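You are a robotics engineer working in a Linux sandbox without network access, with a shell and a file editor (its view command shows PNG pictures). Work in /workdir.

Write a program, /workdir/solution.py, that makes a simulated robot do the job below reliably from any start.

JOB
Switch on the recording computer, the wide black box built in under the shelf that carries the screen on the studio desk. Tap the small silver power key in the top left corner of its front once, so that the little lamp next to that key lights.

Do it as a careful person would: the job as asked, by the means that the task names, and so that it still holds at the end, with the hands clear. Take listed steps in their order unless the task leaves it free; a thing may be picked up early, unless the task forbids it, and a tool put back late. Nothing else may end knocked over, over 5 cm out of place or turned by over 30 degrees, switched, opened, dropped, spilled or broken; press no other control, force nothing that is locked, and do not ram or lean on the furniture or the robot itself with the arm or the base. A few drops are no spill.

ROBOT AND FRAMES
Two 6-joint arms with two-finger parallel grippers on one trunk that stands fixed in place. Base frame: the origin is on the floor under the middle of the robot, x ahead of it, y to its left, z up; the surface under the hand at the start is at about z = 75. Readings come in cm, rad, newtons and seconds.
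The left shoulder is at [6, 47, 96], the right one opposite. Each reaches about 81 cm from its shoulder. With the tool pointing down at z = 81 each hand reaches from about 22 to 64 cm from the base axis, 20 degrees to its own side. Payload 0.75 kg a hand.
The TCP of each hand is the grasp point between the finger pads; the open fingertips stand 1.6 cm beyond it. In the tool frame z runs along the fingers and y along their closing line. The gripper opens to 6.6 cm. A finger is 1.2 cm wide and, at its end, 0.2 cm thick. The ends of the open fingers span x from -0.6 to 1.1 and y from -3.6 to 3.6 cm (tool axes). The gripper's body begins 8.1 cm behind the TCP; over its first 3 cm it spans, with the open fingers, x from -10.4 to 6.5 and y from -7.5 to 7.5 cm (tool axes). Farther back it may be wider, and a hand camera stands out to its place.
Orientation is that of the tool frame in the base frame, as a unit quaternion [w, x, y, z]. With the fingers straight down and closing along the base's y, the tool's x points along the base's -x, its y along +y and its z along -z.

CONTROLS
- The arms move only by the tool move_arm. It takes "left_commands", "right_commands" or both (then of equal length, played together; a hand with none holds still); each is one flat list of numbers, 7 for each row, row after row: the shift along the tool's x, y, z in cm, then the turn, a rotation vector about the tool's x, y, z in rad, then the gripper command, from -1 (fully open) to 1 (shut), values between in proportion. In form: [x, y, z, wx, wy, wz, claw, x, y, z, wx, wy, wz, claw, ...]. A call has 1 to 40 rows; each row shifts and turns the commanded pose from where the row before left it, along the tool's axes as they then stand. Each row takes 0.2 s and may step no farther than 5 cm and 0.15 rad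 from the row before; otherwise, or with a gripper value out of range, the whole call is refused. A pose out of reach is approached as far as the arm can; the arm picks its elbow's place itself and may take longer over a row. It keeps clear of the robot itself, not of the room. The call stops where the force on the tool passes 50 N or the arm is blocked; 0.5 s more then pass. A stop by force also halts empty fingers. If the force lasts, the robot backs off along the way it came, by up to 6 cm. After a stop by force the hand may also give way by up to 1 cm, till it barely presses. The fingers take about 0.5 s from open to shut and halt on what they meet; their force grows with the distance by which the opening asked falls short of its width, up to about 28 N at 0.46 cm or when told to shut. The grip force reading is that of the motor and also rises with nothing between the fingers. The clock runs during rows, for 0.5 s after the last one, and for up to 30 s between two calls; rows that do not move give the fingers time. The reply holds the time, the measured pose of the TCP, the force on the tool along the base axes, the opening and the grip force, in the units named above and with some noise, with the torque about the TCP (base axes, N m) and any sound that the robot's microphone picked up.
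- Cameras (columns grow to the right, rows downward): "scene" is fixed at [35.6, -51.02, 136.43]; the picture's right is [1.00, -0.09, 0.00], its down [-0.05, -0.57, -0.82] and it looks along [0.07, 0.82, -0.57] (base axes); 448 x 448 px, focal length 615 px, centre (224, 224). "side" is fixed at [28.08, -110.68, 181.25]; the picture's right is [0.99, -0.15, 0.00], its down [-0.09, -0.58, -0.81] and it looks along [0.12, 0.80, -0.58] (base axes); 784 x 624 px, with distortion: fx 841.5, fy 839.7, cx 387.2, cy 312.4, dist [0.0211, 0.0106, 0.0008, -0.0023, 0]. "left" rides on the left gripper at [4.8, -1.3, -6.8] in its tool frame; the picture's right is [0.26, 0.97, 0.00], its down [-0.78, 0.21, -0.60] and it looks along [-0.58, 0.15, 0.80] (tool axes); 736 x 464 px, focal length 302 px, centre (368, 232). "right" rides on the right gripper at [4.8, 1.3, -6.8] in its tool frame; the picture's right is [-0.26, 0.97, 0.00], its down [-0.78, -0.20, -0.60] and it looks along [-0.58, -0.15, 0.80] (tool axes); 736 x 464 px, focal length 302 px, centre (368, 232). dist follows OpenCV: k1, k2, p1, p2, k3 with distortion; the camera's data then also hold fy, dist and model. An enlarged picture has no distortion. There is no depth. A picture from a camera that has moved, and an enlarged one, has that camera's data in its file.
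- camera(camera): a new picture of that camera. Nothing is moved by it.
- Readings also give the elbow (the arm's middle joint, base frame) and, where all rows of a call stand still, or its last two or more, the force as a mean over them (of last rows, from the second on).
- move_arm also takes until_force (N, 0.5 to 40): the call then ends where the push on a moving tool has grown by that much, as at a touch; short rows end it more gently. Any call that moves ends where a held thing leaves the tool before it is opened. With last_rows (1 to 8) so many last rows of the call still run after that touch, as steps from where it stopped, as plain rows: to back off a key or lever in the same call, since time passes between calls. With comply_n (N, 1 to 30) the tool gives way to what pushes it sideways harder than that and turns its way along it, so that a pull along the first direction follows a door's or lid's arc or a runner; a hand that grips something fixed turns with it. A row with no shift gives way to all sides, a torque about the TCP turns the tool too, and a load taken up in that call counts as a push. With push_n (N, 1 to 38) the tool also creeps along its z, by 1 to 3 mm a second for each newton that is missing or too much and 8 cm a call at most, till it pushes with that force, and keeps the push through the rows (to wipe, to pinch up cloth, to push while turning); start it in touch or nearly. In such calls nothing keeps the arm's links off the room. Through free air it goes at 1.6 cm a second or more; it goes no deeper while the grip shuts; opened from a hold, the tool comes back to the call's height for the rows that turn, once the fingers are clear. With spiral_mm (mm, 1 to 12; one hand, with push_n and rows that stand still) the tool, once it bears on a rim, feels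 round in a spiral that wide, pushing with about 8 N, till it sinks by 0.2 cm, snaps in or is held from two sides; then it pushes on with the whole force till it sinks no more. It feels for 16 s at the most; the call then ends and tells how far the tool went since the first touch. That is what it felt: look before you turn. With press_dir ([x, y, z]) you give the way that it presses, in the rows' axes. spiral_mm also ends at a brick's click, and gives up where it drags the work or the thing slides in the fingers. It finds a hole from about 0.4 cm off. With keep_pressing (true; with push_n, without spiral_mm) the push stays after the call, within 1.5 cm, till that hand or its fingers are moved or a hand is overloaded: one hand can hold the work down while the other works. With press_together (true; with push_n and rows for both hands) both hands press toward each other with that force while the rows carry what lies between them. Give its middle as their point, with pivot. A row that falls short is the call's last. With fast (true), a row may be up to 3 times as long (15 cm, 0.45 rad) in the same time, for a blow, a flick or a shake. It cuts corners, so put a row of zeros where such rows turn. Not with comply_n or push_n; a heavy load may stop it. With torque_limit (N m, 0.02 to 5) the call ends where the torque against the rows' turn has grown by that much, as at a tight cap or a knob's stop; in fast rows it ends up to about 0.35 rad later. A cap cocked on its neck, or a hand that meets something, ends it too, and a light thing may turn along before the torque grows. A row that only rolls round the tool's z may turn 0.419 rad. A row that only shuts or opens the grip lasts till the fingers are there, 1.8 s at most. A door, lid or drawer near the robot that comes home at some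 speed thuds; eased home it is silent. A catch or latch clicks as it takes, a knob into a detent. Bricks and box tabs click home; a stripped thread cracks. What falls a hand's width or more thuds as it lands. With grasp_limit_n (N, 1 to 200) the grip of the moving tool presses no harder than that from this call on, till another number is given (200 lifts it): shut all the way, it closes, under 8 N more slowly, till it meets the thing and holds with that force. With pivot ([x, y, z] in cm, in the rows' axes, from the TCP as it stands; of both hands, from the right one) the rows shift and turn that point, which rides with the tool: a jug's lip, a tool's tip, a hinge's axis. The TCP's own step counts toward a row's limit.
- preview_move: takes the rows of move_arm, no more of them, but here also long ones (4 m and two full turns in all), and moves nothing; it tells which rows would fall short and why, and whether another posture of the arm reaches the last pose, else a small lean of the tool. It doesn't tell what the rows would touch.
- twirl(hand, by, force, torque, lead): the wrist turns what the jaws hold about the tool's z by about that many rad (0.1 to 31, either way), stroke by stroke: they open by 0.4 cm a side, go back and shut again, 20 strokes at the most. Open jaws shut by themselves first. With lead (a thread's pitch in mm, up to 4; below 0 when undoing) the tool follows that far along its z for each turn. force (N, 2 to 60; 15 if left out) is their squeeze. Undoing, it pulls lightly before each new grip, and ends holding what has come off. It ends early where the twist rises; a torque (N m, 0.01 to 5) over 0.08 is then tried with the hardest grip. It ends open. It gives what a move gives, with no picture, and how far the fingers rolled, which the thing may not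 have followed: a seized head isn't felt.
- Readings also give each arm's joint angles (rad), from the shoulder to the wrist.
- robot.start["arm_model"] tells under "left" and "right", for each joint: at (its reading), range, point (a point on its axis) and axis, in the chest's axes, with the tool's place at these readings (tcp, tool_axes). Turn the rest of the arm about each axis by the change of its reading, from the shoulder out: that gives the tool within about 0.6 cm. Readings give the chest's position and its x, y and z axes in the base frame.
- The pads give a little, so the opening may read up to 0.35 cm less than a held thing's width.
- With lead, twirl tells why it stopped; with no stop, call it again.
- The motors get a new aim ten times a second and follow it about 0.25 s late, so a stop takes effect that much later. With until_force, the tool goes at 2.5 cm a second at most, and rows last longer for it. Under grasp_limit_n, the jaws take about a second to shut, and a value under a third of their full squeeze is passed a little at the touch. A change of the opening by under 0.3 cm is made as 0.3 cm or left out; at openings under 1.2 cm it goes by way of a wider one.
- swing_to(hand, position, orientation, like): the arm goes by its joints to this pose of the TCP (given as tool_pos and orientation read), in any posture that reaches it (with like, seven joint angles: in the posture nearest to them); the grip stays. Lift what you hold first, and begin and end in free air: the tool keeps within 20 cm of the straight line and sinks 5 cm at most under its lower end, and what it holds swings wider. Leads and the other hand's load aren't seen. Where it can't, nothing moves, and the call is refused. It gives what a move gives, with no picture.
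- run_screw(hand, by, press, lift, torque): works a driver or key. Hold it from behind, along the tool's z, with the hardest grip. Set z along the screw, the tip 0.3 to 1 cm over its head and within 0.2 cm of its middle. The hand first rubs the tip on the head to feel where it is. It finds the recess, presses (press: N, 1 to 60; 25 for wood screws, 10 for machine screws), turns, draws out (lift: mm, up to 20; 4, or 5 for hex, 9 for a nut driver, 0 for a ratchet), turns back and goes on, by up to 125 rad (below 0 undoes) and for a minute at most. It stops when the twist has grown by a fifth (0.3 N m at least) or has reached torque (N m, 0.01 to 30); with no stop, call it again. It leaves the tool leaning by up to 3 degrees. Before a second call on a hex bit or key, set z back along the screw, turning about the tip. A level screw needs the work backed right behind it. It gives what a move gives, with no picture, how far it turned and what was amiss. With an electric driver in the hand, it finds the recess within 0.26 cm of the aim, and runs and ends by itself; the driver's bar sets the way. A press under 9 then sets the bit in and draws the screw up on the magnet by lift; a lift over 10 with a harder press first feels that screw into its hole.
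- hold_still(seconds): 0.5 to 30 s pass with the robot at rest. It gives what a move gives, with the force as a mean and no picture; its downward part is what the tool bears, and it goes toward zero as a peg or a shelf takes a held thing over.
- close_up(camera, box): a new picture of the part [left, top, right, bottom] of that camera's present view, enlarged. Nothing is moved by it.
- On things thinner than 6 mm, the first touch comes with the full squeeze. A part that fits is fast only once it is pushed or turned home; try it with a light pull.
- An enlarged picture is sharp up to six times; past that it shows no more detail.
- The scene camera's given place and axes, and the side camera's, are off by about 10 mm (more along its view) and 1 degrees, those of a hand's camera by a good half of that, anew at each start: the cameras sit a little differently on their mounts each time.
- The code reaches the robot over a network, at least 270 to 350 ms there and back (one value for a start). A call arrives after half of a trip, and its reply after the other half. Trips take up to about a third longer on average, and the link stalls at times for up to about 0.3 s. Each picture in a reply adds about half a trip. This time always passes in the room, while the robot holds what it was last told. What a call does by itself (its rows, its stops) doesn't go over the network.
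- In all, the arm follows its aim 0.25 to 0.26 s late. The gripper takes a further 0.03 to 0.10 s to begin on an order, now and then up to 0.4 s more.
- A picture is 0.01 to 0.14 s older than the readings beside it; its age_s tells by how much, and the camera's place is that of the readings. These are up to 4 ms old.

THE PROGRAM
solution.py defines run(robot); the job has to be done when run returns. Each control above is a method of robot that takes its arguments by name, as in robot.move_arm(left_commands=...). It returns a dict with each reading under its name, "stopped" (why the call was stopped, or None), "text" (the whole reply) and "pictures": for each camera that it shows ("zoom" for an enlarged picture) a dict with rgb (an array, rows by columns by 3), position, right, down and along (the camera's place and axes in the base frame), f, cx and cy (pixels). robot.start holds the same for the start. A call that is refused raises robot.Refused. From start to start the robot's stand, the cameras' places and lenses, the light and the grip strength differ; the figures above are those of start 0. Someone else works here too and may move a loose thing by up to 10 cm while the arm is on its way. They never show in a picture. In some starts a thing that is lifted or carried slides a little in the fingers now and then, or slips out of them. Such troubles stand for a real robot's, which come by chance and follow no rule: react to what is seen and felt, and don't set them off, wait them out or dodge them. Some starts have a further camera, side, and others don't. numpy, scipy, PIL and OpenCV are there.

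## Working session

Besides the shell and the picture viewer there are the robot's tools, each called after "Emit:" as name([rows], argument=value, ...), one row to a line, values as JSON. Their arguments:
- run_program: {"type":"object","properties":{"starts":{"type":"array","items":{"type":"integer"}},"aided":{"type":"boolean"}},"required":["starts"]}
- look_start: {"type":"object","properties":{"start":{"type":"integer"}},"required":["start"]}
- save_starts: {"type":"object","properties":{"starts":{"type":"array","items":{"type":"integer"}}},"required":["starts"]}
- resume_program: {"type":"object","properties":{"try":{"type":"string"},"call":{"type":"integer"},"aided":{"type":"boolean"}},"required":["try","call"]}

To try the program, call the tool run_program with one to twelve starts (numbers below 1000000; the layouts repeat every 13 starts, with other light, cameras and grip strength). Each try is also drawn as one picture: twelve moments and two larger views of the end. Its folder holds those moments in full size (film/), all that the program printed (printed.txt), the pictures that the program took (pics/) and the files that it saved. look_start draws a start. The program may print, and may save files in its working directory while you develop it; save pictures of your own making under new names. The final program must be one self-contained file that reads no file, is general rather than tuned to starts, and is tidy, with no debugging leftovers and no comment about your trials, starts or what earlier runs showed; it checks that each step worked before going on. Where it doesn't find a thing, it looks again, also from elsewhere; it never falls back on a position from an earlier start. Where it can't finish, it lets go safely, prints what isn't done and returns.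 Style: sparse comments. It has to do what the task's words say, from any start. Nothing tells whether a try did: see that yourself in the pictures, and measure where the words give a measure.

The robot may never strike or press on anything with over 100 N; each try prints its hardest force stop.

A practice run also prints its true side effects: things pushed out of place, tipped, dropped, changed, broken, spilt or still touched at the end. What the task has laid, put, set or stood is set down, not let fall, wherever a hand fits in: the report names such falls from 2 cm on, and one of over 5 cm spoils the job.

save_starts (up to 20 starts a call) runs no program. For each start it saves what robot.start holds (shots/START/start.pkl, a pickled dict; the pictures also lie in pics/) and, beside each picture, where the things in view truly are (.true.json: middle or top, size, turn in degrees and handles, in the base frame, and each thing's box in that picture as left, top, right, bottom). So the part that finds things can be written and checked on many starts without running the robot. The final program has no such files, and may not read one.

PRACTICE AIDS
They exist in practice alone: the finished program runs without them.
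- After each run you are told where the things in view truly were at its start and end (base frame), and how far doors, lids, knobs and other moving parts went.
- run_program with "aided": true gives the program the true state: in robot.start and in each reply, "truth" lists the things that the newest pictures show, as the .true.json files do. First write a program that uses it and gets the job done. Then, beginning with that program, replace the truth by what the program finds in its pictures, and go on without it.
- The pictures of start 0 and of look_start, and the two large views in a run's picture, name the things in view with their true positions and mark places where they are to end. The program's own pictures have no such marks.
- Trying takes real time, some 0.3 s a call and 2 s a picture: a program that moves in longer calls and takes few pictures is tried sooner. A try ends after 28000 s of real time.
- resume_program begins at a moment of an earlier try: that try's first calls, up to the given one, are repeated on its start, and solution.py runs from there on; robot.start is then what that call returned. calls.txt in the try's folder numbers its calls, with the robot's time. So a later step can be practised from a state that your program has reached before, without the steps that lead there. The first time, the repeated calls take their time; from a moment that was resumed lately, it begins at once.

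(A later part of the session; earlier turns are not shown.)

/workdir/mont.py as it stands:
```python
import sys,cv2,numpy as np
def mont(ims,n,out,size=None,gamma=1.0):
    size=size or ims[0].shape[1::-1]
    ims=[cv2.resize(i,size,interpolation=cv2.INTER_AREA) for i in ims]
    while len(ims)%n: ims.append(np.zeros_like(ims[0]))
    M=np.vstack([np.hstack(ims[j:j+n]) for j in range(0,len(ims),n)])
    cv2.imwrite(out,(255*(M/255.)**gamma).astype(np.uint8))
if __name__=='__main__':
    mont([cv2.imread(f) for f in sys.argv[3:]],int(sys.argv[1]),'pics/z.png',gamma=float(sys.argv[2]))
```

Emit:
run_program(starts=[108,212,211,214,208,207,213,217,209,216])

```text
start 108: the program ran to its end; ended at 58 s after 34 calls; force stops 0; side effects: none; picture: runs/013_start108/film.png
truly, at the start (base frame, cm): recording computer power button middle [63.5, 4.5, 84.8], slid to -0.0 (shut 0.0, open 0.3); desk microphone middle [54.6, 12.6, 89.2], turned -4.0 degrees; escape key middle [30.0, -28.6, 76.7], slid to -0.0 (shut 0.0, open 0.3); microphone lead middle [58.6, 0.5, 75.7]; trackball middle [47.3, -33.5, 77.4], turned -24.0 degrees; recording computer phantom power switch middle [61.7, -3.4, 79.8], turned to -0.0 degrees (shut 0.0, open 50.0); recording computer gain knob middle [61.8, -11.5, 80.5], turned to 0.0 degrees (shut 0.0, open 270.0); recording computer monitor knob middle [61.3, -18.9, 80.5], turned to 135.0 degrees (shut 0.0, open 270.0); space bar middle [29.7, -39.6, 76.7], slid to -0.0 (shut 0.0, open 0.3); recording computer phones knob middle [60.8, -26.4, 80.5], turned to 135.0 degrees (shut 0.0, open 270.0)
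truly, at the end (base frame, cm): recording computer power button middle [63.5, 4.5, 84.8], slid to -0.0 (shut 0.0, open 0.3); escape key middle [30.0, -28.6, 76.7], slid to -0.0 (shut 0.0, open 0.3); desk microphone middle [54.6, 12.6, 89.2], turned -4.0 degrees; space bar middle [29.7, -39.6, 76.7], slid to -0.0 (shut 0.0, open 0.3); trackball middle [47.3, -33.5, 77.4], turned -24.0 degrees; computer keyboard middle [34.3, -47.7, 76.2], turned -92.0 degrees; microphone lead middle [58.6, 0.5, 75.7]; recording computer phantom power switch middle [61.7, -3.4, 79.8], turned to -0.0 degrees (shut 0.0, open 50.0); enter key middle [29.3, -52.6, 76.7], slid to -0.0 (shut 0.0, open 0.3); recording computer gain knob middle [61.8, -11.5, 80.5], turned to 0.0 degrees (shut 0.0, open 270.0); recording computer monitor knob middle [61.3, -18.9, 80.5], turned to 135.0 degrees (shut 0.0, open 270.0); desk mat middle [37.9, -55.7, 75.4], turned -2.0 degrees; recording computer phones knob middle [60.8, -26.4, 80.5], turned to 135.0 degrees (shut 0.0, open 270.0)
truly, parts that move: recording computer power button slides from 0 (shut) to 3 (open) mm: -0 at the start, -0 to -0 on the way, -0 at the end; escape key slides from 0 (shut) to 3 (open) mm: -0 at the start, -0 to -0 on the way, -0 at the end; recording computer phantom power switch turns from 0 (shut) to 50 (open) degrees: -0 at the start, -0 to -0 on the way, -0 at the end; recording computer gain knob turns from 0 (shut) to 270 (open) degrees: 0 at the start, 0 to 0 on the way, 0 at the end; recording computer monitor knob turns from 0 (shut) to 270 (open) degrees: 135 at the start, 135 to 135 on the way, 135 at the end; space bar slides from 0 (shut) to 3 (open) mm: -0 at the start, -0 to -0 on the way, -0 at the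 end; recording computer phones knob turns from 0 (shut) to 270 (open) degrees: 135 at the start, 135 to 135 on the way, 135 at the end; enter key slides from 0 (shut) to 3 (open) mm: -0 at the start, -0 to -0 on the way, -0 at the end
The recording computer is on.

start 212: the program ran to its end; ended at 57 s after 32 calls; force stops 0; side effects: none; picture: runs/013_start212/film.png
truly, at the start (base frame, cm): recording computer power button middle [63.5, 4.5, 84.8], slid to -0.0 (shut 0.0, open 0.3); desk microphone middle [54.6, 12.6, 89.2], turned -4.0 degrees; escape key middle [30.0, -28.6, 76.7], slid to -0.0 (shut 0.0, open 0.3); recording computer gain knob middle [61.8, -11.4, 80.5], turned to 0.0 degrees (shut 0.0, open 270.0); recording computer phantom power switch middle [61.7, -3.4, 79.8], turned to -0.0 degrees (shut 0.0, open 50.0); microphone lead middle [58.6, 0.5, 75.7]; recording computer monitor knob middle [61.3, -18.9, 80.5], turned to 135.0 degrees (shut 0.0, open 270.0); trackball middle [47.3, -33.5, 77.4], turned -24.0 degrees; recording computer phones knob middle [60.8, -26.4, 80.5], turned to 135.0 degrees (shut 0.0, open 270.0); space bar middle [29.7, -39.6, 76.7], slid to -0.0 (shut 0.0, open 0.3)
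truly, at the end (base frame, cm): recording computer power button middle [63.5, 4.5, 84.8], slid to -0.0 (shut 0.0, open 0.3); escape key middle [30.0, -28.6, 76.7], slid to -0.0 (shut 0.0, open 0.3); desk microphone middle [54.6, 12.6, 89.2], turned -4.0 degrees; space bar middle [29.7, -39.6, 76.7], slid to -0.0 (shut 0.0, open 0.3); trackball middle [47.3, -33.5, 77.4], turned -24.0 degrees; computer keyboard middle [34.4, -47.7, 76.2], turned -92.0 degrees; microphone lead middle [58.6, 0.5, 75.7]; recording computer phantom power switch middle [61.7, -3.4, 79.8], turned to -0.0 degrees (shut 0.0, open 50.0); enter key middle [29.3, -52.6, 76.7], slid to -0.0 (shut 0.0, open 0.3); recording computer gain knob middle [61.8, -11.4, 80.5], turned to 0.0 degrees (shut 0.0, open 270.0); recording computer monitor knob middle [61.3, -18.9, 80.5], turned to 135.0 degrees (shut 0.0, open 270.0); desk mat middle [37.9, -55.7, 75.4], turned -2.0 degrees; recording computer phones knob middle [60.8, -26.4, 80.5], turned to 135.0 degrees (shut 0.0, open 270.0); headphone amplifier left knob middle [61.4, -55.5, 78.5], turned to 0.0 degrees (shut 0.0, open 270.0)
truly, parts that move: recording computer power button slides from 0 (shut) to 3 (open) mm: -0 at the start, -0 to -0 on the way, -0 at the end; escape key slides from 0 (shut) to 3 (open) mm: -0 at the start, -0 to -0 on the way, -0 at the end; recording computer gain knob turns from 0 (shut) to 270 (open) degrees: 0 at the start, 0 to 0 on the way, 0 at the end; recording computer phantom power switch turns from 0 (shut) to 50 (open) degrees: -0 at the start, -0 to -0 on the way, -0 at the end; recording computer monitor knob turns from 0 (shut) to 270 (open) degrees: 135 at the start, 135 to 135 on the way, 135 at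 the end; recording computer phones knob turns from 0 (shut) to 270 (open) degrees: 135 at the start, 135 to 135 on the way, 135 at the end; space bar slides from 0 (shut) to 3 (open) mm: -0 at the start, -0 to -0 on the way, -0 at the end; headphone amplifier left knob turns from 0 (shut) to 270 (open) degrees: 0 at the start, 0 to 0 on the way, 0 at the end
The recording computer is on.

start 211: the program ran to its end; ended at 57 s after 32 calls; force stops 0; side effects: none; picture: runs/013_start211/film.png
truly, at the start (base frame, cm): recording computer power button middle [62.7, 8.1, 84.0], slid to -0.0 (shut 0.0, open 0.3); desk microphone middle [52.9, 15.0, 88.4], turned 3.0 degrees; escape key middle [33.5, -28.8, 75.9], slid to -0.0 (shut 0.0, open 0.3); microphone lead middle [58.3, 3.6, 74.9]; trackball middle [51.3, -31.6, 76.6], turned -17.0 degrees; recording computer gain knob middle [62.9, -8.0, 79.7], turned to 0.0 degrees (shut 0.0, open 270.0); space bar middle [34.5, -39.8, 75.9], slid to -0.0 (shut 0.0, open 0.3); recording computer monitor knob middle [63.4, -15.4, 79.7], turned to 135.0 degrees (shut 0.0, open 270.0); recording computer phantom power switch middle [61.9, 0.0, 79.0], turned to -0.0 degrees (shut 0.0, open 50.0); recording computer phones knob middle [63.8, -22.9, 79.7], turned to 135.0 degrees (shut 0.0, open 270.0); far studio speaker middle [87.4, 37.5, 107.7], turned -87.0 degrees
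truly, at the end (base frame, cm): recording computer power button middle [62.7, 8.1, 84.0], slid to -0.0 (shut 0.0, open 0.3); desk microphone middle [52.9, 15.0, 88.4], turned 3.0 degrees; escape key middle [33.5, -28.8, 75.9], slid to -0.0 (shut 0.0, open 0.3); space bar middle [34.5, -39.8, 75.9], slid to -0.0 (shut 0.0, open 0.3); microphone lead middle [58.3, 3.6, 74.9]; trackball middle [51.3, -31.6, 76.6], turned -17.0 degrees; recording computer phantom power switch middle [61.9, 0.0, 79.0], turned to -0.0 degrees (shut 0.0, open 50.0); computer keyboard middle [40.1, -47.3, 75.4], turned -85.0 degrees; recording computer gain knob middle [62.9, -8.0, 79.7], turned to 0.0 degrees (shut 0.0, open 270.0); enter key middle [35.7, -52.7, 75.9], slid to -0.0 (shut 0.0, open 0.3); recording computer monitor knob middle [63.4, -15.4, 79.7], turned to 135.0 degrees (shut 0.0, open 270.0); recording computer phones knob middle [63.8, -22.9, 79.7], turned to 135.0 degrees (shut 0.0, open 270.0); desk mat middle [44.6, -54.8, 74.6], turned 5.0 degrees; headphone amplifier left knob middle [67.9, -51.7, 77.7], turned to 0.0 degrees (shut 0.0, open 270.0)
truly, parts that move: recording computer power button slides from 0 (shut) to 3 (open) mm: -0 at the start, -0 to -0 on the way, -0 at the end; escape key slides from 0 (shut) to 3 (open) mm: -0 at the start, -0 to -0 on the way, -0 at the end; recording computer gain knob turns from 0 (shut) to 270 (open) degrees: 0 at the start, 0 to 0 on the way, 0 at the end; space bar slides from 0 (shut) to 3 (open) mm: -0 at the start, -0 to -0 on the way, -0 at the end; recording computer monitor knob turns from 0 (shut) to 270 (open) degrees: 135 at the start, 135 to 135 on the way, 135 at the end; recording computer phantom power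 switch turns from 0 (shut) to 50 (open) degrees: -0 at the start, -0 to -0 on the way, -0 at the end; recording computer phones knob turns from 0 (shut) to 270 (open) degrees: 135 at the start, 135 to 135 on the way, 135 at the end; enter key slides from 0 (shut) to 3 (open) mm: -0 at the start, -0 to -0 on the way, -0 at the end
The recording computer is on.

start 214: the program ran to its end; ended at 56 s after 32 calls; force stops 0; side effects: none; picture: runs/013_start214/film.png
truly, at the start (base frame, cm): recording computer power button middle [61.6, 0.5, 84.7], slid to -0.0 (shut 0.0, open 0.3); desk microphone middle [52.2, 8.1, 89.2], turned -1.0 degrees; escape key middle [29.9, -34.3, 76.6], slid to -0.0 (shut 0.0, open 0.3); recording computer gain knob middle [60.7, -15.5, 80.4], turned to -0.0 degrees (shut 0.0, open 270.0); recording computer phantom power switch middle [60.2, -7.5, 79.8], turned to -0.0 degrees (shut 0.0, open 50.0); microphone lead middle [56.9, -3.7, 75.7]; recording computer monitor knob middle [60.6, -23.0, 80.4], turned to 135.0 degrees (shut 0.0, open 270.0); trackball middle [47.4, -38.3, 77.4], turned -21.0 degrees; recording computer phones knob middle [60.5, -30.5, 80.4], turned to 135.0 degrees (shut 0.0, open 270.0); space bar middle [30.2, -45.3, 76.6], slid to -0.0 (shut 0.0, open 0.3)
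truly, at the end (base frame, cm): recording computer power button middle [61.6, 0.5, 84.7], slid to -0.0 (shut 0.0, open 0.3); desk microphone middle [52.2, 8.1, 89.2], turned -1.0 degrees; microphone lead middle [56.9, -3.7, 75.7]; recording computer phantom power switch middle [60.2, -7.5, 79.8], turned to -0.0 degrees (shut 0.0, open 50.0); recording computer gain knob middle [60.7, -15.5, 80.4], turned to -0.0 degrees (shut 0.0, open 270.0); escape key middle [29.9, -34.3, 76.6], slid to -0.0 (shut 0.0, open 0.3); recording computer monitor knob middle [60.6, -23.0, 80.4], turned to 135.0 degrees (shut 0.0, open 270.0); recording computer phones knob middle [60.5, -30.5, 80.4], turned to 135.0 degrees (shut 0.0, open 270.0); trackball middle [47.4, -38.3, 77.4], turned -21.0 degrees; space bar middle [30.2, -45.3, 76.6], slid to -0.0 (shut 0.0, open 0.3)
truly, parts that move: recording computer power button slides from 0 (shut) to 3 (open) mm: -0 at the start, -0 to -0 on the way, -0 at the end; escape key slides from 0 (shut) to 3 (open) mm: -0 at the start, -0 to -0 on the way, -0 at the end; recording computer gain knob turns from 0 (shut) to 270 (open) degrees: -0 at the start, -0 to -0 on the way, -0 at the end; recording computer phantom power switch turns from 0 (shut) to 50 (open) degrees: -0 at the start, -0 to -0 on the way, -0 at the end; recording computer monitor knob turns from 0 (shut) to 270 (open) degrees: 135 at the start, 135 to 135 on the way, 135 at the end; recording computer phones knob turns from 0 (shut) to 270 (open) degrees: 135 at the start, 135 to 135 on the way, 135 at the end; space bar slides from 0 (shut) to 3 (open) mm: -0 at the start, -0 to -0 on the way, -0 at the end
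The recording computer is on.

start 208: the program ran to its end; ended at 58 s after 32 calls; force stops 0; side effects: none; picture: runs/013_start208/film.png
truly, at the start (base frame, cm): recording computer power button middle [60.9, 3.0, 84.5], slid to -0.0 (shut 0.0, open 0.3); desk microphone middle [51.1, 10.0, 88.9], turned 3.0 degrees; escape key middle [31.5, -33.8, 76.4], slid to -0.0 (shut 0.0, open 0.3); recording computer gain knob middle [61.1, -13.0, 80.2], turned to -0.0 degrees (shut 0.0, open 270.0); recording computer phantom power switch middle [60.0, -5.1, 79.5], turned to -0.0 degrees (shut 0.0, open 50.0); microphone lead middle [56.5, -1.5, 75.4]; recording computer monitor knob middle [61.5, -20.5, 80.2], turned to 135.0 degrees (shut 0.0, open 270.0); trackball middle [49.3, -36.7, 77.1], turned -17.0 degrees; recording computer phones knob middle [61.8, -28.0, 80.2], turned to 135.0 degrees (shut 0.0, open 270.0); space bar middle [32.5, -44.7, 76.4], slid to -0.0 (shut 0.0, open 0.3)
truly, at the end (base frame, cm): recording computer power button middle [60.9, 3.0, 84.5], slid to -0.0 (shut 0.0, open 0.3); desk microphone middle [51.1, 10.0, 88.9], turned 3.0 degrees; microphone lead middle [56.5, -1.5, 75.4]; recording computer phantom power switch middle [60.0, -5.1, 79.5], turned to -0.0 degrees (shut 0.0, open 50.0); escape key middle [31.5, -33.8, 76.4], slid to -0.0 (shut 0.0, open 0.3); recording computer gain knob middle [61.1, -13.0, 80.2], turned to -0.0 degrees (shut 0.0, open 270.0); recording computer monitor knob middle [61.5, -20.5, 80.2], turned to 135.0 degrees (shut 0.0, open 270.0); trackball middle [49.3, -36.7, 77.1], turned -17.0 degrees; recording computer phones knob middle [61.8, -28.0, 80.2], turned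 to 135.0 degrees (shut 0.0, open 270.0)
truly, parts that move: recording computer power button slides from 0 (shut) to 3 (open) mm: -0 at the start, -0 to -0 on the way, -0 at the end; escape key slides from 0 (shut) to 3 (open) mm: -0 at the start, -0 to -0 on the way, -0 at the end; recording computer gain knob turns from 0 (shut) to 270 (open) degrees: -0 at the start, -0 to -0 on the way, -0 at the end; recording computer phantom power switch turns from 0 (shut) to 50 (open) degrees: -0 at the start, -0 to -0 on the way, -0 at the end; recording computer monitor knob turns from 0 (shut) to 270 (open) degrees: 135 at the start, 135 to 135 on the way, 135 at the end; recording computer phones knob turns from 0 (shut) to 270 (open) degrees: 135 at the start, 135 to 135 on the way, 135 at the end; space bar slides from 0 (shut) to 3 (open) mm: -0 at the start, -0 to -0 on the way, -0 at the end
The recording computer is on.

start 207: the program ran to its end; ended at 78 s after 45 calls; force stops 0; side effects: none; picture: runs/013_start207/film.png
truly, at the start (base frame, cm): recording computer power button middle [59.7, -5.9, 83.8], slid to -0.0 (shut 0.0, open 0.3); desk microphone middle [51.2, 2.6, 88.3], turned -6.0 degrees; recording computer gain knob middle [57.3, -21.7, 79.6], turned to 0.0 degrees (shut 0.0, open 270.0); recording computer monitor knob middle [56.4, -29.2, 79.6], turned to 135.0 degrees (shut 0.0, open 270.0); recording computer phantom power switch middle [57.6, -13.7, 78.9], turned to -0.0 degrees (shut 0.0, open 50.0); recording computer phones knob middle [55.6, -36.6, 79.6], turned to 135.0 degrees (shut 0.0, open 270.0); escape key middle [24.7, -37.3, 75.8], slid to -0.0 (shut 0.0, open 0.3); microphone lead middle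 [54.6, -9.6, 74.8]; trackball middle [41.7, -43.1, 76.5], turned -26.0 degrees; wide screen middle [69.7, -39.7, 111.8], turned -96.0 degrees; space bar middle [23.9, -48.3, 75.8], slid to -0.0 (shut 0.0, open 0.3)
truly, at the end (base frame, cm): recording computer power button middle [59.7, -5.9, 83.8], slid to -0.0 (shut 0.0, open 0.3); desk microphone middle [51.2, 2.6, 88.3], turned -6.0 degrees; microphone lead middle [54.6, -9.6, 74.8]; escape key middle [24.7, -37.3, 75.8], slid to -0.0 (shut 0.0, open 0.3); recording computer phantom power switch middle [57.6, -13.7, 78.9], turned to -0.0 degrees (shut 0.0, open 50.0); recording computer gain knob middle [57.3, -21.7, 79.6], turned to 0.0 degrees (shut 0.0, open 270.0); recording computer monitor knob middle [56.4, -29.2, 79.6], turned to 135.0 degrees (shut 0.0, open 270.0); trackball middle [41.7, -43.1, 76.5], turned -26.0 degrees; recording computer phones knob middle [55.6, -36.6, 79.6], turned to 135.0 degrees (shut 0.0, open 270.0)
truly, parts that move: recording computer power button slides from 0 (shut) to 3 (open) mm: -0 at the start, -0 to -0 on the way, -0 at the end; recording computer gain knob turns from 0 (shut) to 270 (open) degrees: 0 at the start, 0 to 0 on the way, 0 at the end; recording computer monitor knob turns from 0 (shut) to 270 (open) degrees: 135 at the start, 135 to 135 on the way, 135 at the end; recording computer phantom power switch turns from 0 (shut) to 50 (open) degrees: -0 at the start, -0 to -0 on the way, -0 at the end; recording computer phones knob turns from 0 (shut) to 270 (open) degrees: 135 at the start, 135 to 135 on the way, 135 at the end; escape key slides from 0 (shut) to 3 (open) mm: -0 at the start, -0 to -0 on the way, -0 at the end; space bar slides from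 0 (shut) to 3 (open) mm: -0 at the start, -0 to -0 on the way, -0 at the end
The recording computer is on.

start 213: the program ran to its end; ended at 55 s after 32 calls; force stops 0; side effects: none; picture: runs/013_start213/film.png
truly, at the start (base frame, cm): recording computer power button middle [59.0, 5.8, 83.9], slid to -0.0 (shut 0.0, open 0.3); desk microphone middle [49.7, 13.5, 88.3], turned -1.0 degrees; escape key middle [27.0, -28.7, 75.8], slid to -0.0 (shut 0.0, open 0.3); recording computer gain knob middle [58.0, -10.1, 79.6], turned to 0.0 degrees (shut 0.0, open 270.0); recording computer phantom power switch middle [57.6, -2.1, 78.9], turned to -0.0 degrees (shut 0.0, open 50.0); recording computer monitor knob middle [57.8, -17.6, 79.6], turned to 135.0 degrees (shut 0.0, open 270.0); microphone lead middle [54.3, 1.7, 74.8]; trackball middle [44.5, -32.9, 76.5], turned -21.0 degrees; recording computer phones knob middle [57.7, -25.1, 79.6], turned to 135.0 degrees (shut 0.0, open 270.0); space bar middle [27.2, -39.7, 75.8], slid to -0.0 (shut 0.0, open 0.3)
truly, at the end (base frame, cm): recording computer power button middle [59.0, 5.8, 83.9], slid to -0.0 (shut 0.0, open 0.3); desk microphone middle [49.7, 13.5, 88.3], turned -1.0 degrees; escape key middle [27.0, -28.7, 75.8], slid to -0.0 (shut 0.0, open 0.3); space bar middle [27.2, -39.7, 75.8], slid to -0.0 (shut 0.0, open 0.3); trackball middle [44.5, -32.9, 76.5], turned -21.0 degrees; microphone lead middle [54.3, 1.7, 74.8]; computer keyboard middle [32.2, -47.6, 75.3], turned -89.0 degrees; recording computer phantom power switch middle [57.6, -2.1, 78.9], turned to -0.0 degrees (shut 0.0, open 50.0); enter key middle [27.4, -52.7, 75.8], slid to -0.0 (shut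 0.0, open 0.3); recording computer gain knob middle [58.0, -10.1, 79.6], turned to 0.0 degrees (shut 0.0, open 270.0); recording computer phones knob middle [57.7, -25.1, 79.6], turned to 135.0 degrees (shut 0.0, open 270.0); recording computer monitor knob middle [57.8, -17.6, 79.6], turned to 135.0 degrees (shut 0.0, open 270.0); desk mat middle [36.1, -55.4, 74.5], turned 0.0 degrees
truly, parts that move: recording computer power button slides from 0 (shut) to 3 (open) mm: -0 at the start, -0 to -0 on the way, -0 at the end; escape key slides from 0 (shut) to 3 (open) mm: -0 at the start, -0 to -0 on the way, -0 at the end; recording computer gain knob turns from 0 (shut) to 270 (open) degrees: 0 at the start, 0 to 0 on the way, 0 at the end; recording computer phantom power switch turns from 0 (shut) to 50 (open) degrees: -0 at the start, -0 to -0 on the way, -0 at the end; recording computer monitor knob turns from 0 (shut) to 270 (open) degrees: 135 at the start, 135 to 135 on the way, 135 at the end; recording computer phones knob turns from 0 (shut) to 270 (open) degrees: 135 at the start, 135 to 135 on the way, 135 at the end; space bar slides from 0 (shut) to 3 (open) mm: -0 at the start, -0 to -0 on the way, -0 at the end; enter key slides from 0 (shut) to 3 (open) mm: -0 at the start, -0 to -0 on the way, -0 at the end
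The recording computer is on.

start 217: the program ran to its end; ended at 56 s after 32 calls; force stops 0; side effects: none; picture: runs/013_start217/film.png
truly, at the start (base frame, cm): recording computer power button middle [59.5, 6.1, 84.1], slid to -0.0 (shut 0.0, open 0.3); desk microphone middle [50.2, 13.8, 88.5], turned -1.0 degrees; escape key middle [27.5, -28.5, 76.0], slid to -0.0 (shut 0.0, open 0.3); recording computer gain knob middle [58.5, -9.9, 79.8], turned to -0.0 degrees (shut 0.0, open 270.0); recording computer monitor knob middle [58.3, -17.4, 79.8], turned to 135.0 degrees (shut 0.0, open 270.0); recording computer phantom power switch middle [58.0, -1.9, 79.1], turned to -0.0 degrees (shut 0.0, open 50.0); trackball middle [45.0, -32.6, 76.7], turned -21.0 degrees; recording computer phones knob middle [58.2, -24.9, 79.8], turned to 135.0 degrees (shut 0.0, open 270.0); microphone lead middle [54.7, 1.9, 75.0]; space bar middle [27.7, -39.5, 76.0], slid to -0.0 (shut 0.0, open 0.3); wide screen middle [72.5, -26.7, 112.1], turned -91.0 degrees; computer keyboard middle [32.7, -47.4, 75.5], turned -89.0 degrees
truly, at the end (base frame, cm): recording computer power button middle [59.5, 6.1, 84.1], slid to -0.0 (shut 0.0, open 0.3); desk microphone middle [50.2, 13.8, 88.5], turned -1.0 degrees; escape key middle [27.5, -28.5, 76.0], slid to -0.0 (shut 0.0, open 0.3); space bar middle [27.7, -39.5, 76.0], slid to -0.0 (shut 0.0, open 0.3); trackball middle [45.0, -32.6, 76.7], turned -21.0 degrees; computer keyboard middle [32.7, -47.4, 75.5], turned -89.0 degrees; microphone lead middle [54.7, 1.9, 75.0]; recording computer phantom power switch middle [58.0, -1.9, 79.1], turned to -0.0 degrees (shut 0.0, open 50.0); enter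 key middle [27.9, -52.5, 76.0], slid to -0.0 (shut 0.0, open 0.3); recording computer gain knob middle [58.5, -9.9, 79.8], turned to -0.0 degrees (shut 0.0, open 270.0); recording computer phones knob middle [58.2, -24.9, 79.8], turned to 135.0 degrees (shut 0.0, open 270.0); desk mat middle [36.6, -55.2, 74.7], turned 0.0 degrees; recording computer monitor knob middle [58.3, -17.4, 79.8], turned to 135.0 degrees (shut 0.0, open 270.0); wide screen middle [72.5, -26.7, 112.1], turned -91.0 degrees
truly, parts that move: recording computer power button slides from 0 (shut) to 3 (open) mm: -0 at the start, -0 to -0 on the way, -0 at the end; escape key slides from 0 (shut) to 3 (open) mm: -0 at the start, -0 to -0 on the way, -0 at the end; recording computer gain knob turns from 0 (shut) to 270 (open) degrees: -0 at the start, -0 to -0 on the way, -0 at the end; recording computer monitor knob turns from 0 (shut) to 270 (open) degrees: 135 at the start, 135 to 135 on the way, 135 at the end; recording computer phantom power switch turns from 0 (shut) to 50 (open) degrees: -0 at the start, -0 to -0 on the way, -0 at the end; recording computer phones knob turns from 0 (shut) to 270 (open) degrees: 135 at the start, 135 to 135 on the way, 135 at the end; space bar slides from 0 (shut) to 3 (open) mm: -0 at the start, -0 to -0 on the way, -0 at the end; enter key slides from 0 (shut) to 3 (open) mm: -0 at the start, -0 to -0 on the way, -0 at the end
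The recording computer is on.

start 209: the program ran to its end; ended at 59 s after 32 calls; force stops 0; side effects: none; picture: runs/013_start209/film.png
truly, at the start (base frame, cm): recording computer power button middle [58.9, -5.0, 84.8], slid to -0.0 (shut 0.0, open 0.3); desk microphone middle [50.1, 3.3, 89.3], turned -5.0 degrees; recording computer gain knob middle [56.8, -20.8, 80.6], turned to -0.0 degrees (shut 0.0, open 270.0); recording computer phantom power switch middle [56.9, -12.8, 79.9], turned to -0.0 degrees (shut 0.0, open 50.0); recording computer monitor knob middle [56.1, -28.3, 80.6], turned to 135.0 degrees (shut 0.0, open 270.0); microphone lead middle [53.8, -8.8, 75.8]; recording computer phones knob middle [55.5, -35.8, 80.6], turned to 135.0 degrees (shut 0.0, open 270.0); escape key middle [24.7, -37.3, 76.8], slid to -0.0 (shut 0.0, open 0.3); trackball middle [41.8, -42.6, 77.5], turned -25.0 degrees; wide screen middle [69.7, -38.5, 112.8], turned -95.0 degrees; space bar middle [24.1, -48.2, 76.8], slid to -0.0 (shut 0.0, open 0.3)
truly, at the end (base frame, cm): recording computer power button middle [58.9, -5.0, 84.8], slid to -0.0 (shut 0.0, open 0.3); desk microphone middle [50.1, 3.3, 89.3], turned -5.0 degrees; microphone lead middle [53.8, -8.8, 75.8]; escape key middle [24.7, -37.3, 76.8], slid to -0.0 (shut 0.0, open 0.3); recording computer phantom power switch middle [56.9, -12.8, 79.9], turned to -0.0 degrees (shut 0.0, open 50.0); recording computer gain knob middle [56.8, -20.8, 80.6], turned to -0.0 degrees (shut 0.0, open 270.0); recording computer monitor knob middle [56.1, -28.3, 80.6], turned to 135.0 degrees (shut 0.0, open 270.0); trackball middle [41.8, -42.6, 77.5], turned -25.0 degrees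; recording computer phones knob middle [55.5, -35.8, 80.6], turned to 135.0 degrees (shut 0.0, open 270.0); space bar middle [24.1, -48.2, 76.8], slid to -0.0 (shut 0.0, open 0.3)
truly, parts that move: recording computer power button slides from 0 (shut) to 3 (open) mm: -0 at the start, -0 to -0 on the way, -0 at the end; recording computer gain knob turns from 0 (shut) to 270 (open) degrees: -0 at the start, -0 to -0 on the way, -0 at the end; recording computer phantom power switch turns from 0 (shut) to 50 (open) degrees: -0 at the start, -0 to -0 on the way, -0 at the end; recording computer monitor knob turns from 0 (shut) to 270 (open) degrees: 135 at the start, 135 to 135 on the way, 135 at the end; recording computer phones knob turns from 0 (shut) to 270 (open) degrees: 135 at the start, 135 to 135 on the way, 135 at the end; escape key slides from 0 (shut) to 3 (open) mm: -0 at the start, -0 to -0 on the way, -0 at the end; space bar slides from 0 (shut) to 3 (open) mm: -0 at the start, -0 to -0 on the way, -0 at the end
The recording computer is on.

start 216: the program ran to its end; ended at 54 s after 32 calls; force stops 0; side effects: none; picture: runs/013_start216/film.png
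truly, at the start (base frame, cm): recording computer power button middle [59.7, -5.6, 84.2], slid to -0.0 (shut 0.0, open 0.3); desk microphone middle [51.1, 2.9, 88.6], turned -6.0 degrees; recording computer gain knob middle [57.3, -21.4, 79.9], turned to 0.0 degrees (shut 0.0, open 270.0); recording computer phantom power switch middle [57.6, -13.4, 79.2], turned to -0.0 degrees (shut 0.0, open 50.0); escape key middle [24.8, -37.2, 76.1], slid to -0.0 (shut 0.0, open 0.3); microphone lead middle [54.6, -9.3, 75.1]; recording computer monitor knob middle [56.5, -28.9, 79.9], turned to 135.0 degrees (shut 0.0, open 270.0); recording computer phones knob middle [55.7, -36.3, 79.9], turned to 135.0 degrees (shut 0.0, open 270.0); trackball middle [41.9, -42.9, 76.8], turned -26.0 degrees; space bar middle [24.0, -48.1, 76.1], slid to -0.0 (shut 0.0, open 0.3)
truly, at the end (base frame, cm): recording computer power button middle [59.7, -5.6, 84.2], slid to -0.0 (shut 0.0, open 0.3); desk microphone middle [51.1, 2.9, 88.6], turned -6.0 degrees; microphone lead middle [54.6, -9.3, 75.1]; recording computer phantom power switch middle [57.6, -13.4, 79.2], turned to -0.0 degrees (shut 0.0, open 50.0); recording computer gain knob middle [57.3, -21.4, 79.9], turned to 0.0 degrees (shut 0.0, open 270.0); escape key middle [24.8, -37.2, 76.1], slid to -0.0 (shut 0.0, open 0.3); recording computer monitor knob middle [56.5, -28.9, 79.9], turned to 135.0 degrees (shut 0.0, open 270.0); recording computer phones knob middle [55.7, -36.3, 79.9], turned to 135.0 degrees (shut 0.0, open 270.0); trackball middle [41.9, -42.9, 76.8], turned -26.0 degrees; space bar middle [24.0, -48.1, 76.1], slid to -0.0 (shut 0.0, open 0.3)
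truly, parts that move: recording computer power button slides from 0 (shut) to 3 (open) mm: -0 at the start, -0 to -0 on the way, -0 at the end; recording computer gain knob turns from 0 (shut) to 270 (open) degrees: 0 at the start, 0 to 0 on the way, 0 at the end; recording computer phantom power switch turns from 0 (shut) to 50 (open) degrees: -0 at the start, -0 to -0 on the way, -0 at the end; escape key slides from 0 (shut) to 3 (open) mm: -0 at the start, -0 to -0 on the way, -0 at the end; recording computer monitor knob turns from 0 (shut) to 270 (open) degrees: 135 at the start, 135 to 135 on the way, 135 at the end; recording computer phones knob turns from 0 (shut) to 270 (open) degrees: 135 at the start, 135 to 135 on the way, 135 at the end; space bar slides from 0 (shut) to 3 (open) mm: -0 at the start, -0 to -0 on the way, -0 at the end
The recording computer is on.
```

```bash
cd /workdir && python summ.py 013 | cut -c1-330; cat runs/013_start207/log.txt | cut -c1-200 | tail -42
```

```text
013_start108 ('left', (0.43, (2, 10, 60))) 0.7s mount [0.86] marks [10, 8, 4, 6, 6, 4, 2, 2, 5] [('[-1.7   0.12  0.37]', "] None ['a touch in row 18;  25', 'heard: click']")]
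       [-0.] | [0.02] | [0.77] | The recording computer is on.
013_start207 ('right', (0.04, (16, 10, 0))) 0.7s mount [0.83] marks [10, 10, 7, 6, 6, 4, 4, 7, 6, 6, 5, 4, 6] [('[-1.73 -0.53  0.33]', "] None ['a touch in row 21;  25', 'heard: click']"), ('[-1.82 -0.48  0.47]', "] None ['a touch in row 23;  26', 'heard: click']")]
       [0.01] | [0.01] | [0.71] | The recording computer is on.
013_start208 ('right', (0.19, (18, 15, 15))) 0.7s mount [0.85] marks [11, 10, 7, 7, 6, 6, 5, 7] [('[-1.72 -0.46  0.54]', "] None ['a touch in row 18;  25', 'heard: click']")]
       [0.01] | [0.71] | The recording computer is on.
013_start209 ('right', (0.01, (16, 10, 0))) 0.7s mount [0.91] marks [8, 9, 7, 6, 6, 5, 5, 6] [('[-1.74 -0.62  0.45]', "] None ['a touch in row 19;  25', 'heard: click']")]
       [0.02] | [0.77] | The recording computer is on.
013_start211 ('left', (0.31, (4, 10, 60))) 0.7s mount [0.92] marks [11, 7, 6, 6, 5, 5, 2, 6] [('[-1.79  0.03  0.33]', "] None ['a touch in row 17;  25', 'heard: click']")]
       [0.02] | [0.79] | The recording computer is on.
013_start212 ('left', (0.39, (0, 10, 60))) 0.7s mount [0.93] marks [9, 8, 10, 10, 10, 9, 7, 8] [('[-1.77  0.11  0.31]', "] None ['a touch in row 19;  25', 'heard: click']")]
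       [0.03] | [0.69] | The recording computer is on.
013_start213 ('left', (0.18, (8, 10, 60))) 0.7s mount [0.89] marks [9, 8, 7, 6, 6, 5, 3, 6] [('[-1.73 -0.03  0.39]', "] None ['a touch in row 18;  25', 'heard: click']")]
       [0.02] | [0.75] | The recording computer is on.
013_start214 ('right', (0.11, (18, 10, 0))) 0.7s mount [0.92] marks [10, 9, 7, 7, 6, 6, 6, 7] [('[-1.7  -0.59  0.46]', "] None ['a touch in row 18;  25', 'heard: click']")]
       [0.02] | [0.67] | The recording computer is on.
013_start216 ('right', (0.06, (18, 10, 0))) 0.7s mount [0.91] marks [8, 10, 7, 7, 6, 6, 6, 7] [('[-1.71 -0.56  0.51]', "] None ['a touch in row 17;  25', 'heard: click']")]
       [0.02] | [0.83] | The recording computer is on.
013_start217 ('left', (0.18, (8, 10, 60))) 0.7s mount [0.91] marks [11, 7, 6, 6, 5, 3, 2, 6] [('[-1.82 -0.1   0.37]', "] None ['a touch in row 20;  26', 'heard: click']")]
       [0.02] | [0.75] | The recording computer is on.
    move right 14.5 tip [-29.26  -7.14   6.18] F [-7.2, -13.7, 0.2] [ 1.06  0.34  0.    1.57 -0.03  1.23  1.21] None []
    move right 16.1 tip [-29.32  -6.94   6.15] F [-8.8, -13.4, -1.3] [ 1.06  0.34  0.    1.56 -0.02  1.23  1.21] None []
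    move right 18.2 tip [-29.33  -6.93   6.15] F [-5.8, -10.0, 1.6] [ 1.06  0.34  0.    1.56 -0.02  1.23  1.21] None []
fit_mount [ 3.87  0.35 -5.7 ] 0.83 0.4s
find_microphone (array([-6.5,  7. ]), np.float32(0.52859515)) 0.1s
    swing right 23.1 tip [-18.16  -4.82   5.01] F [2.8, 2.2, 4.7] [ 1.23  0.52  0.    1.93  1.47 -1.06 -0.3 ] None []
fit_front key [59.72 -6.86 83.16] d [ 1.95 -1.15 -0.29] rot [ 1.21  0.89 -8.06] tip [-20.08  -4.03   5.78] xxxx.xxxxxx 0.2s
choose_lean ('right', (np.float64(0.04291874137539706), (16, 10, 0))) 0.7s
    move right 27.5 tip [-12.92  -2.52   2.14] F [-7.5, -11.5, 7.4] [ 1.08  0.73  0.    1.81  1.14 -1.07 -0.54] None []
fit_front key [59.91 -7.12 83.51] d [ 0.19 -0.26  0.36] rot [ 1.19  2.07 -8.47] tip [-13.16  -2.4    1.5 ] xxxx.xxx... 0.2s
lamp_glow 0.009716079 0.0s
find_microphone (array([-6.5,  7. ]), np.float32(0.5318436)) 0.1s
    move right 30.7 tip [-8.75 -1.49  1.59] F [-7.9, -11.6, 7.4] [ 0.99  0.77  0.    1.7   1.09 -0.97 -0.58] None []
fit_front key [59.93 -6.98 83.51] d [ 0.02  0.13 -0.  ] rot [ 1.38  1.88 -8.64] tip [-8.75 -1.65  1.62] xxxx.xx.... 0.2s
    move right 33.0 tip [-5.98 -1.11  1.14] F [-10.4, -10.3, 6.7] [ 0.94  0.82  0.    1.6   1.07 -0.93 -0.6 ] None []
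fit_front key [59.94 -6.94 83.62] d [0.   0.05 0.1 ] rot [ 1.34  1.68 -8.77] tip [-5.97 -1.17  1.06] xxxx.xx.... 0.2s
    move right 35.0 tip [-3.9  -0.75  0.7 ] F [-10.9, -11.9, 7.0] [ 0.91  0.87  0.    1.52  1.07 -0.9  -0.63] None []
fit_front key [59.94 -6.83 83.66] d [0.01 0.11 0.04] rot [ 1.51  1.49 -8.86] tip [-3.89 -0.86  0.67] xxx..x..... 0.2s
    move right 37.0 tip [-2.45 -0.71  0.58] F [-11.8, -11.8, 7.0] [ 0.88  0.89  0.    1.48  1.06 -0.88 -0.64] None []
fit_front key [59.96 -6.81 83.69] d [0.01 0.02 0.03] rot [ 1.61  1.31 -9.1 ] tip [-2.45 -0.74  0.56] xxx..x..... 0.2s
    move right 38.8 tip [-1.73 -0.53  0.33] F [-11.8, -12.2, 7.6] [ 0.87  0.91  0.    1.45  1.06 -0.86 -0.65] None []
    TAP27 right 45.0 tip [-3.72 -0.56  0.06] F [11.9, 13.0, -11.4] [ 0.91  0.89  0.    1.5   1.08 -0.88 -0.66] None ['a touch in row 21; it went on from row 25', 'heard: click']
    move right 48.2 tip [-12.51  -2.49   2.66] F [7.9, 12.3, -10.8] [ 1.06  0.7   0.    1.79  1.15 -1.03 -0.57] None []
fit_front key [60.02 -7.01 83.46] d [ 0.11  0.11 -0.05] rot [ 1.11  2.18 -8.43] tip [-12.68  -2.18   2.67] xxxx.xxx... 0.2s
lamp_glow 0.012364715 0.0s
find_microphone (array([-6.5,  7. ]), np.float32(0.5309051)) 0.1s
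    move right 51.5 tip [-9.15 -1.41  3.71] F [-9.7, -11.0, 6.5] [ 1.    0.73  0.    1.7   1.11 -0.98 -0.58] None []
fit_front key [59.95 -6.9  83.52] d [-0.07  0.11  0.06] rot [ 1.25  2.09 -8.48] tip [-9.05 -1.5   3.68] xxxx.xx.... 0.2s
    move right 54.2 tip [-5.87 -1.15  1.14] F [-8.9, -9.3, 5.2] [ 0.94  0.83  0.    1.6   1.07 -0.93 -0.61] None []
fit_front key [59.88 -6.94 83.62] d [-0.06 -0.03  0.1 ] rot [ 1.4   1.93 -8.58] tip [-5.81 -1.12  1.06] xxxx.xx.... 0.2s
    move right 56.3 tip [-4.01 -0.8   0.65] F [-10.4, -11.2, 7.6] [ 0.91  0.86  0.    1.54  1.06 -0.89 -0.61] None []
fit_front key [59.94 -6.81 83.64] d [0.05 0.13 0.03] rot [ 1.48  1.58 -8.73] tip [-4.04 -0.95  0.65] xxx..xx.... 0.2s
    move right 58.4 tip [-2.37 -0.7   0.55] F [-11.3, -12.6, 8.0] [ 0.88  0.9   0.    1.47  1.06 -0.88 -0.64] None []
fit_front key [59.96 -6.81 83.67] d [ 0.02 -0.    0.03] rot [ 1.6   1.35 -9.14] tip [-2.38 -0.71  0.53] xxx..x..... 0.2s
    move right 60.3 tip [-1.82 -0.48  0.47] F [-11.5, -12.0, 7.6] [ 0.87  0.91  0.    1.45  1.05 -0.87 -0.65] None []
    TAP28 right 66.7 tip [-3.67 -0.61  0.  ] F [12.4, 13.8, -11.0] [ 0.9   0.89  0.    1.5   1.07 -0.89 -0.65] None ['a touch in row 23; it went on from row 26', 'heard: click']
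    move right 70.0 tip [-12.5   -2.27   2.66] F [8.7, 13.0, -10.7] [ 1.07  0.71  0.    1.78  1.16 -1.03 -0.58] None []
fit_front key [59.92 -6.98 83.43] d [-0.1   0.03 -0.03] rot [ 1.23  2.03 -8.24] tip [-12.56  -1.92   2.74] xx.x.xxx... 0.2s
lamp_glow 0.7121878 0.0s
    move right 71.8 tip [-13.89  -2.1    2.68] F [5.8, 9.7, -6.2] [ 1.1   0.71  0.    1.81  1.15 -1.08 -0.54] None []
    move right 74.0 tip [-20.35  -4.24   5.05] F [5.6, 12.4, -10.0] [ 1.24  0.53  0.    1.93  1.46 -1.08 -0.3 ] None []
    swing right 77.6 tip [-31.87  -6.69   4.09] F [0.4, 1.0, -9.2] [ 1.06  0.39  0.    1.58 -0.02  1.22  1.21] None []
```

View /workdir/pics/z.png

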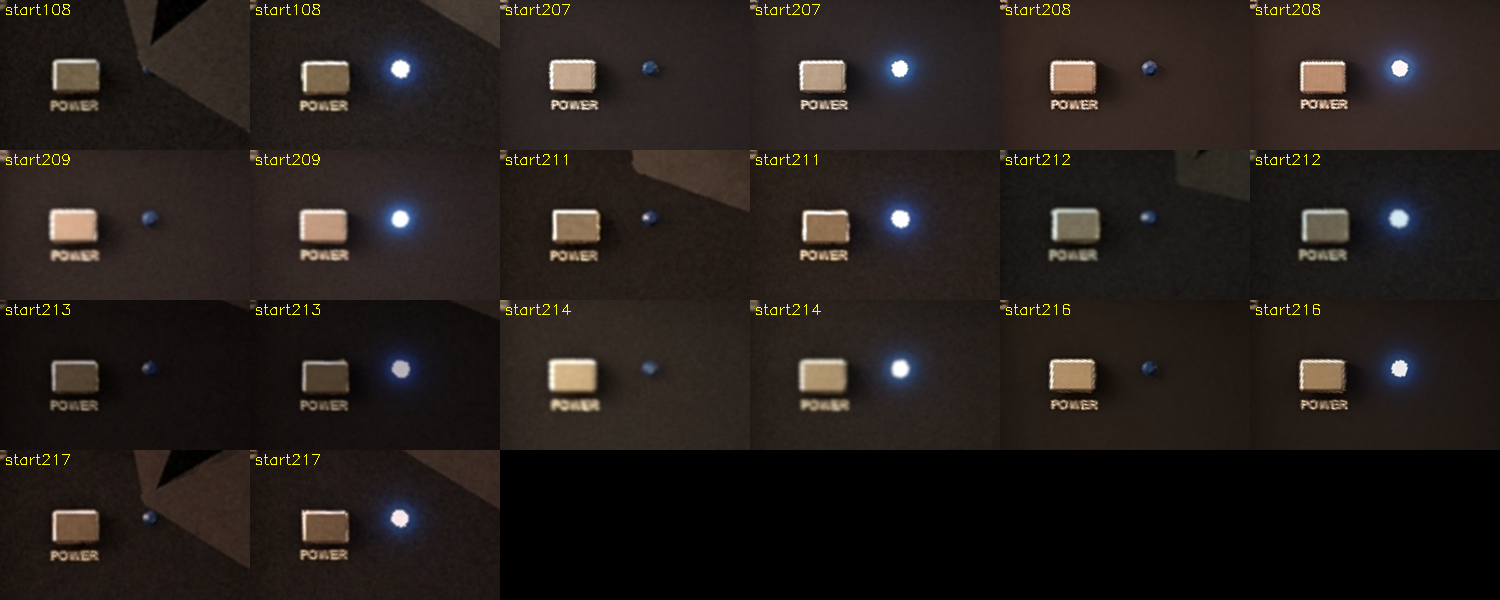

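```bash
cd /workdir && cat runs/013_start207/calls.txt | cut -c1-200; ls runs/013_start207 runs/013_start207/film runs/013_start207/pics; cat watch.py mkexp.py
```

```text
1 3.2 s move_arm
2 3.5 s camera
3 4.7 s camera
4 9.4 s move_arm
5 10.6 s move_arm
6 12.5 s move_arm
7 14.5 s move_arm
8 16.1 s move_arm
9 16.4 s camera
10 18.2 s move_arm
11 18.5 s camera
12 19.3 s camera
13 23.1 s swing_to
14 23.4 s camera
15 27.5 s move_arm
16 27.8 s camera
17 28.5 s camera
18 30.7 s move_arm
19 31.0 s camera
20 33.0 s move_arm
21 33.3 s camera
22 35.0 s move_arm
23 35.4 s camera
24 37.0 s move_arm
25 37.3 s camera
26 38.8 s move_arm
27 45.0 s move_arm
28 48.2 s move_arm
29 48.6 s camera
30 49.2 s camera
31 51.5 s move_arm
32 51.8 s camera
33 54.2 s move_arm
34 54.6 s camera
35 56.3 s move_arm
36 56.6 s camera
37 58.4 s move_arm
38 58.8 s camera
39 60.3 s move_arm
40 66.7 s move_arm
41 70.0 s move_arm
42 70.3 s camera
43 71.8 s move_arm
44 74.0 s move_arm
45 77.6 s swing_to
runs/013_start207:
calls.txt
film
film.png
log.pkl
log.txt
pics
printed.txt
solution.py

runs/013_start207/film:
00_0s.png
01_5s.png
02_16s.png
03_19s.png
04_27s.png
05_35s.png
06_45s.png
07_54s.png
08_60s.png
09_67s.png
10_78s.png
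11_78s.png

runs/013_start207/pics:
000_left.json
000_left.png
000_right.json
000_right.png
000_scene.json
000_scene.png
000_side.json
000_side.png
002_right.json
002_right.png
003_scene.json
003_scene.png
011_right.json
011_right.png
013_right.json
013_right.png
014_scene.json
014_scene.png
016_right.json
016_right.png
019_right.json
019_right.png
020_scene.json
020_scene.png
022_right.json
022_right.png
024_right.json
024_right.png
027_right.json
027_right.png
029_right.json
029_right.png
034_right.json
034_right.png
035_scene.json
035_scene.png
037_right.json
037_right.png
040_right.json
040_right.png
042_right.json
042_right.png
044_right.json
044_right.png
050_right.json
050_right.png
import sys,glob,pickle,json,cv2,numpy as np
import main as M
from mont import mont
np.set_printoptions(precision=2,suppress=True,linewidth=200)
def load(f):
    j=json.load(open(f[:-4]+'.json')); 
    return M.View(cv2.imread(f)[...,::-1].copy(),M.Frame(np.array(j['position']),np.column_stack([j[k] for k in ('right','down','along')])),j['f'],np.array([j['cx'],j['cy']])-.5)
ims=[]
for n in (1,3,5,6,7,8,9,10,11,12):
    d=f'runs/006_start{n}'
    log=pickle.load(open(d+'/log.pkl','rb'))
    f=M.Frame(*[r for k,a,r in log if k=='fit_front'][0][0]); f=M.upright(f.origin,f.yaw)
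    idle='right' if n in (3,5,7,9,11) else 'left'
    fs=sorted(glob.glob(d+f'/pics/*_{idle}.png'))[-2:]+sorted(glob.glob(d+'/pics/*_scene.png'))[::len(glob.glob(d+'/pics/*_scene.png'))-1]
    print(n,idle,[(M.find_microphone(load(x),f)[0],round(float(M.find_microphone(load(x),f)[1]),2)) for x in fs])
    if n in (1,3,6,9): ims+=[cv2.imread(x) for x in (fs[0],fs[1],fs[3])]
mont(ims,3,'pics/z.png',size=(490,310),gamma=.8)
import sys,pickle,numpy as np
run,side,cases=sys.argv[1:4]
log=pickle.load(open(f'runs/{run}/log.pkl','rb'))
fr=[r[0] for n,a,r in log if n=='fit_front'][5]
mo=[r[0] for n,a,r in log if n=='fit_mount'][-1]
open('solution.py','w').write(open('main.py').read()+f'''
def run(robot):
    np.set_printoptions(precision=2, suppress=True, linewidth=200)
    hand = Hand(robot, {side!r}); hand.grip = SHUT
    front = Frame(np.array({fr[0].tolist()}), np.array({fr[1].tolist()}))
    hand.mount = Frame(np.array({mo[0].tolist()}), np.array({mo[1].tolist()}))
    for lean, hy, hp in {cases}:
        hand.move(tip_at(front.out(-9 * heading(lean) + [0,0,1]), hand.pose.axes), 0.8)
        hand.move(before_key(front, lean, 9), 0.8)
        hand.move(before_key(front, lean, 6), 0.8)
        hand.move(before_key(front, lean, 4), 0.8)
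        way = front.axes @ attitude(hy, hp)[:, 2]
        hand.move(tip_at(front.origin - 2.6 * way, hand.pose.axes), 0.4)
        hand.move(tip_at(front.origin - 2.1 * way, hand.pose.axes), 0.4)
        front, marks = fit_front(hand.look(), front, 1.2, 0.7)
        for gap in (1.7, 1.3):
            hand.move(tip_at(front.origin - gap * way, hand.pose.axes), 0.4)
        a, ja = front.into(hand.tip), np.array(hand.joints)
        deep = tip_at(front.origin + 1.5 * way, hand.pose.axes)
        hand.play(rows_between(hand.pose, deep, SHUT, 0.13), until_force=12)
        f2, m2 = fit_front(hand.look(), front, 0.8, 0.7)
        print(lean, hy, hp, len(marks), a, front.into(hand.tip), f2.into(hand.tip), len(m2), ja[[1,4,5]], np.round(1000 * (hand.joints - ja))[[0,1,3,4,5]], (hand.reading['stopped'] or '')[8:18], 'click' in hand.reading['text'])
        robot.close_up(camera=hand.side, box=[270, 110, 470, 236])
    hand.move(tip_at(front.out(-13 * heading(lean) + [0,0,1]), hand.pose.axes), 0.8)
''')
```

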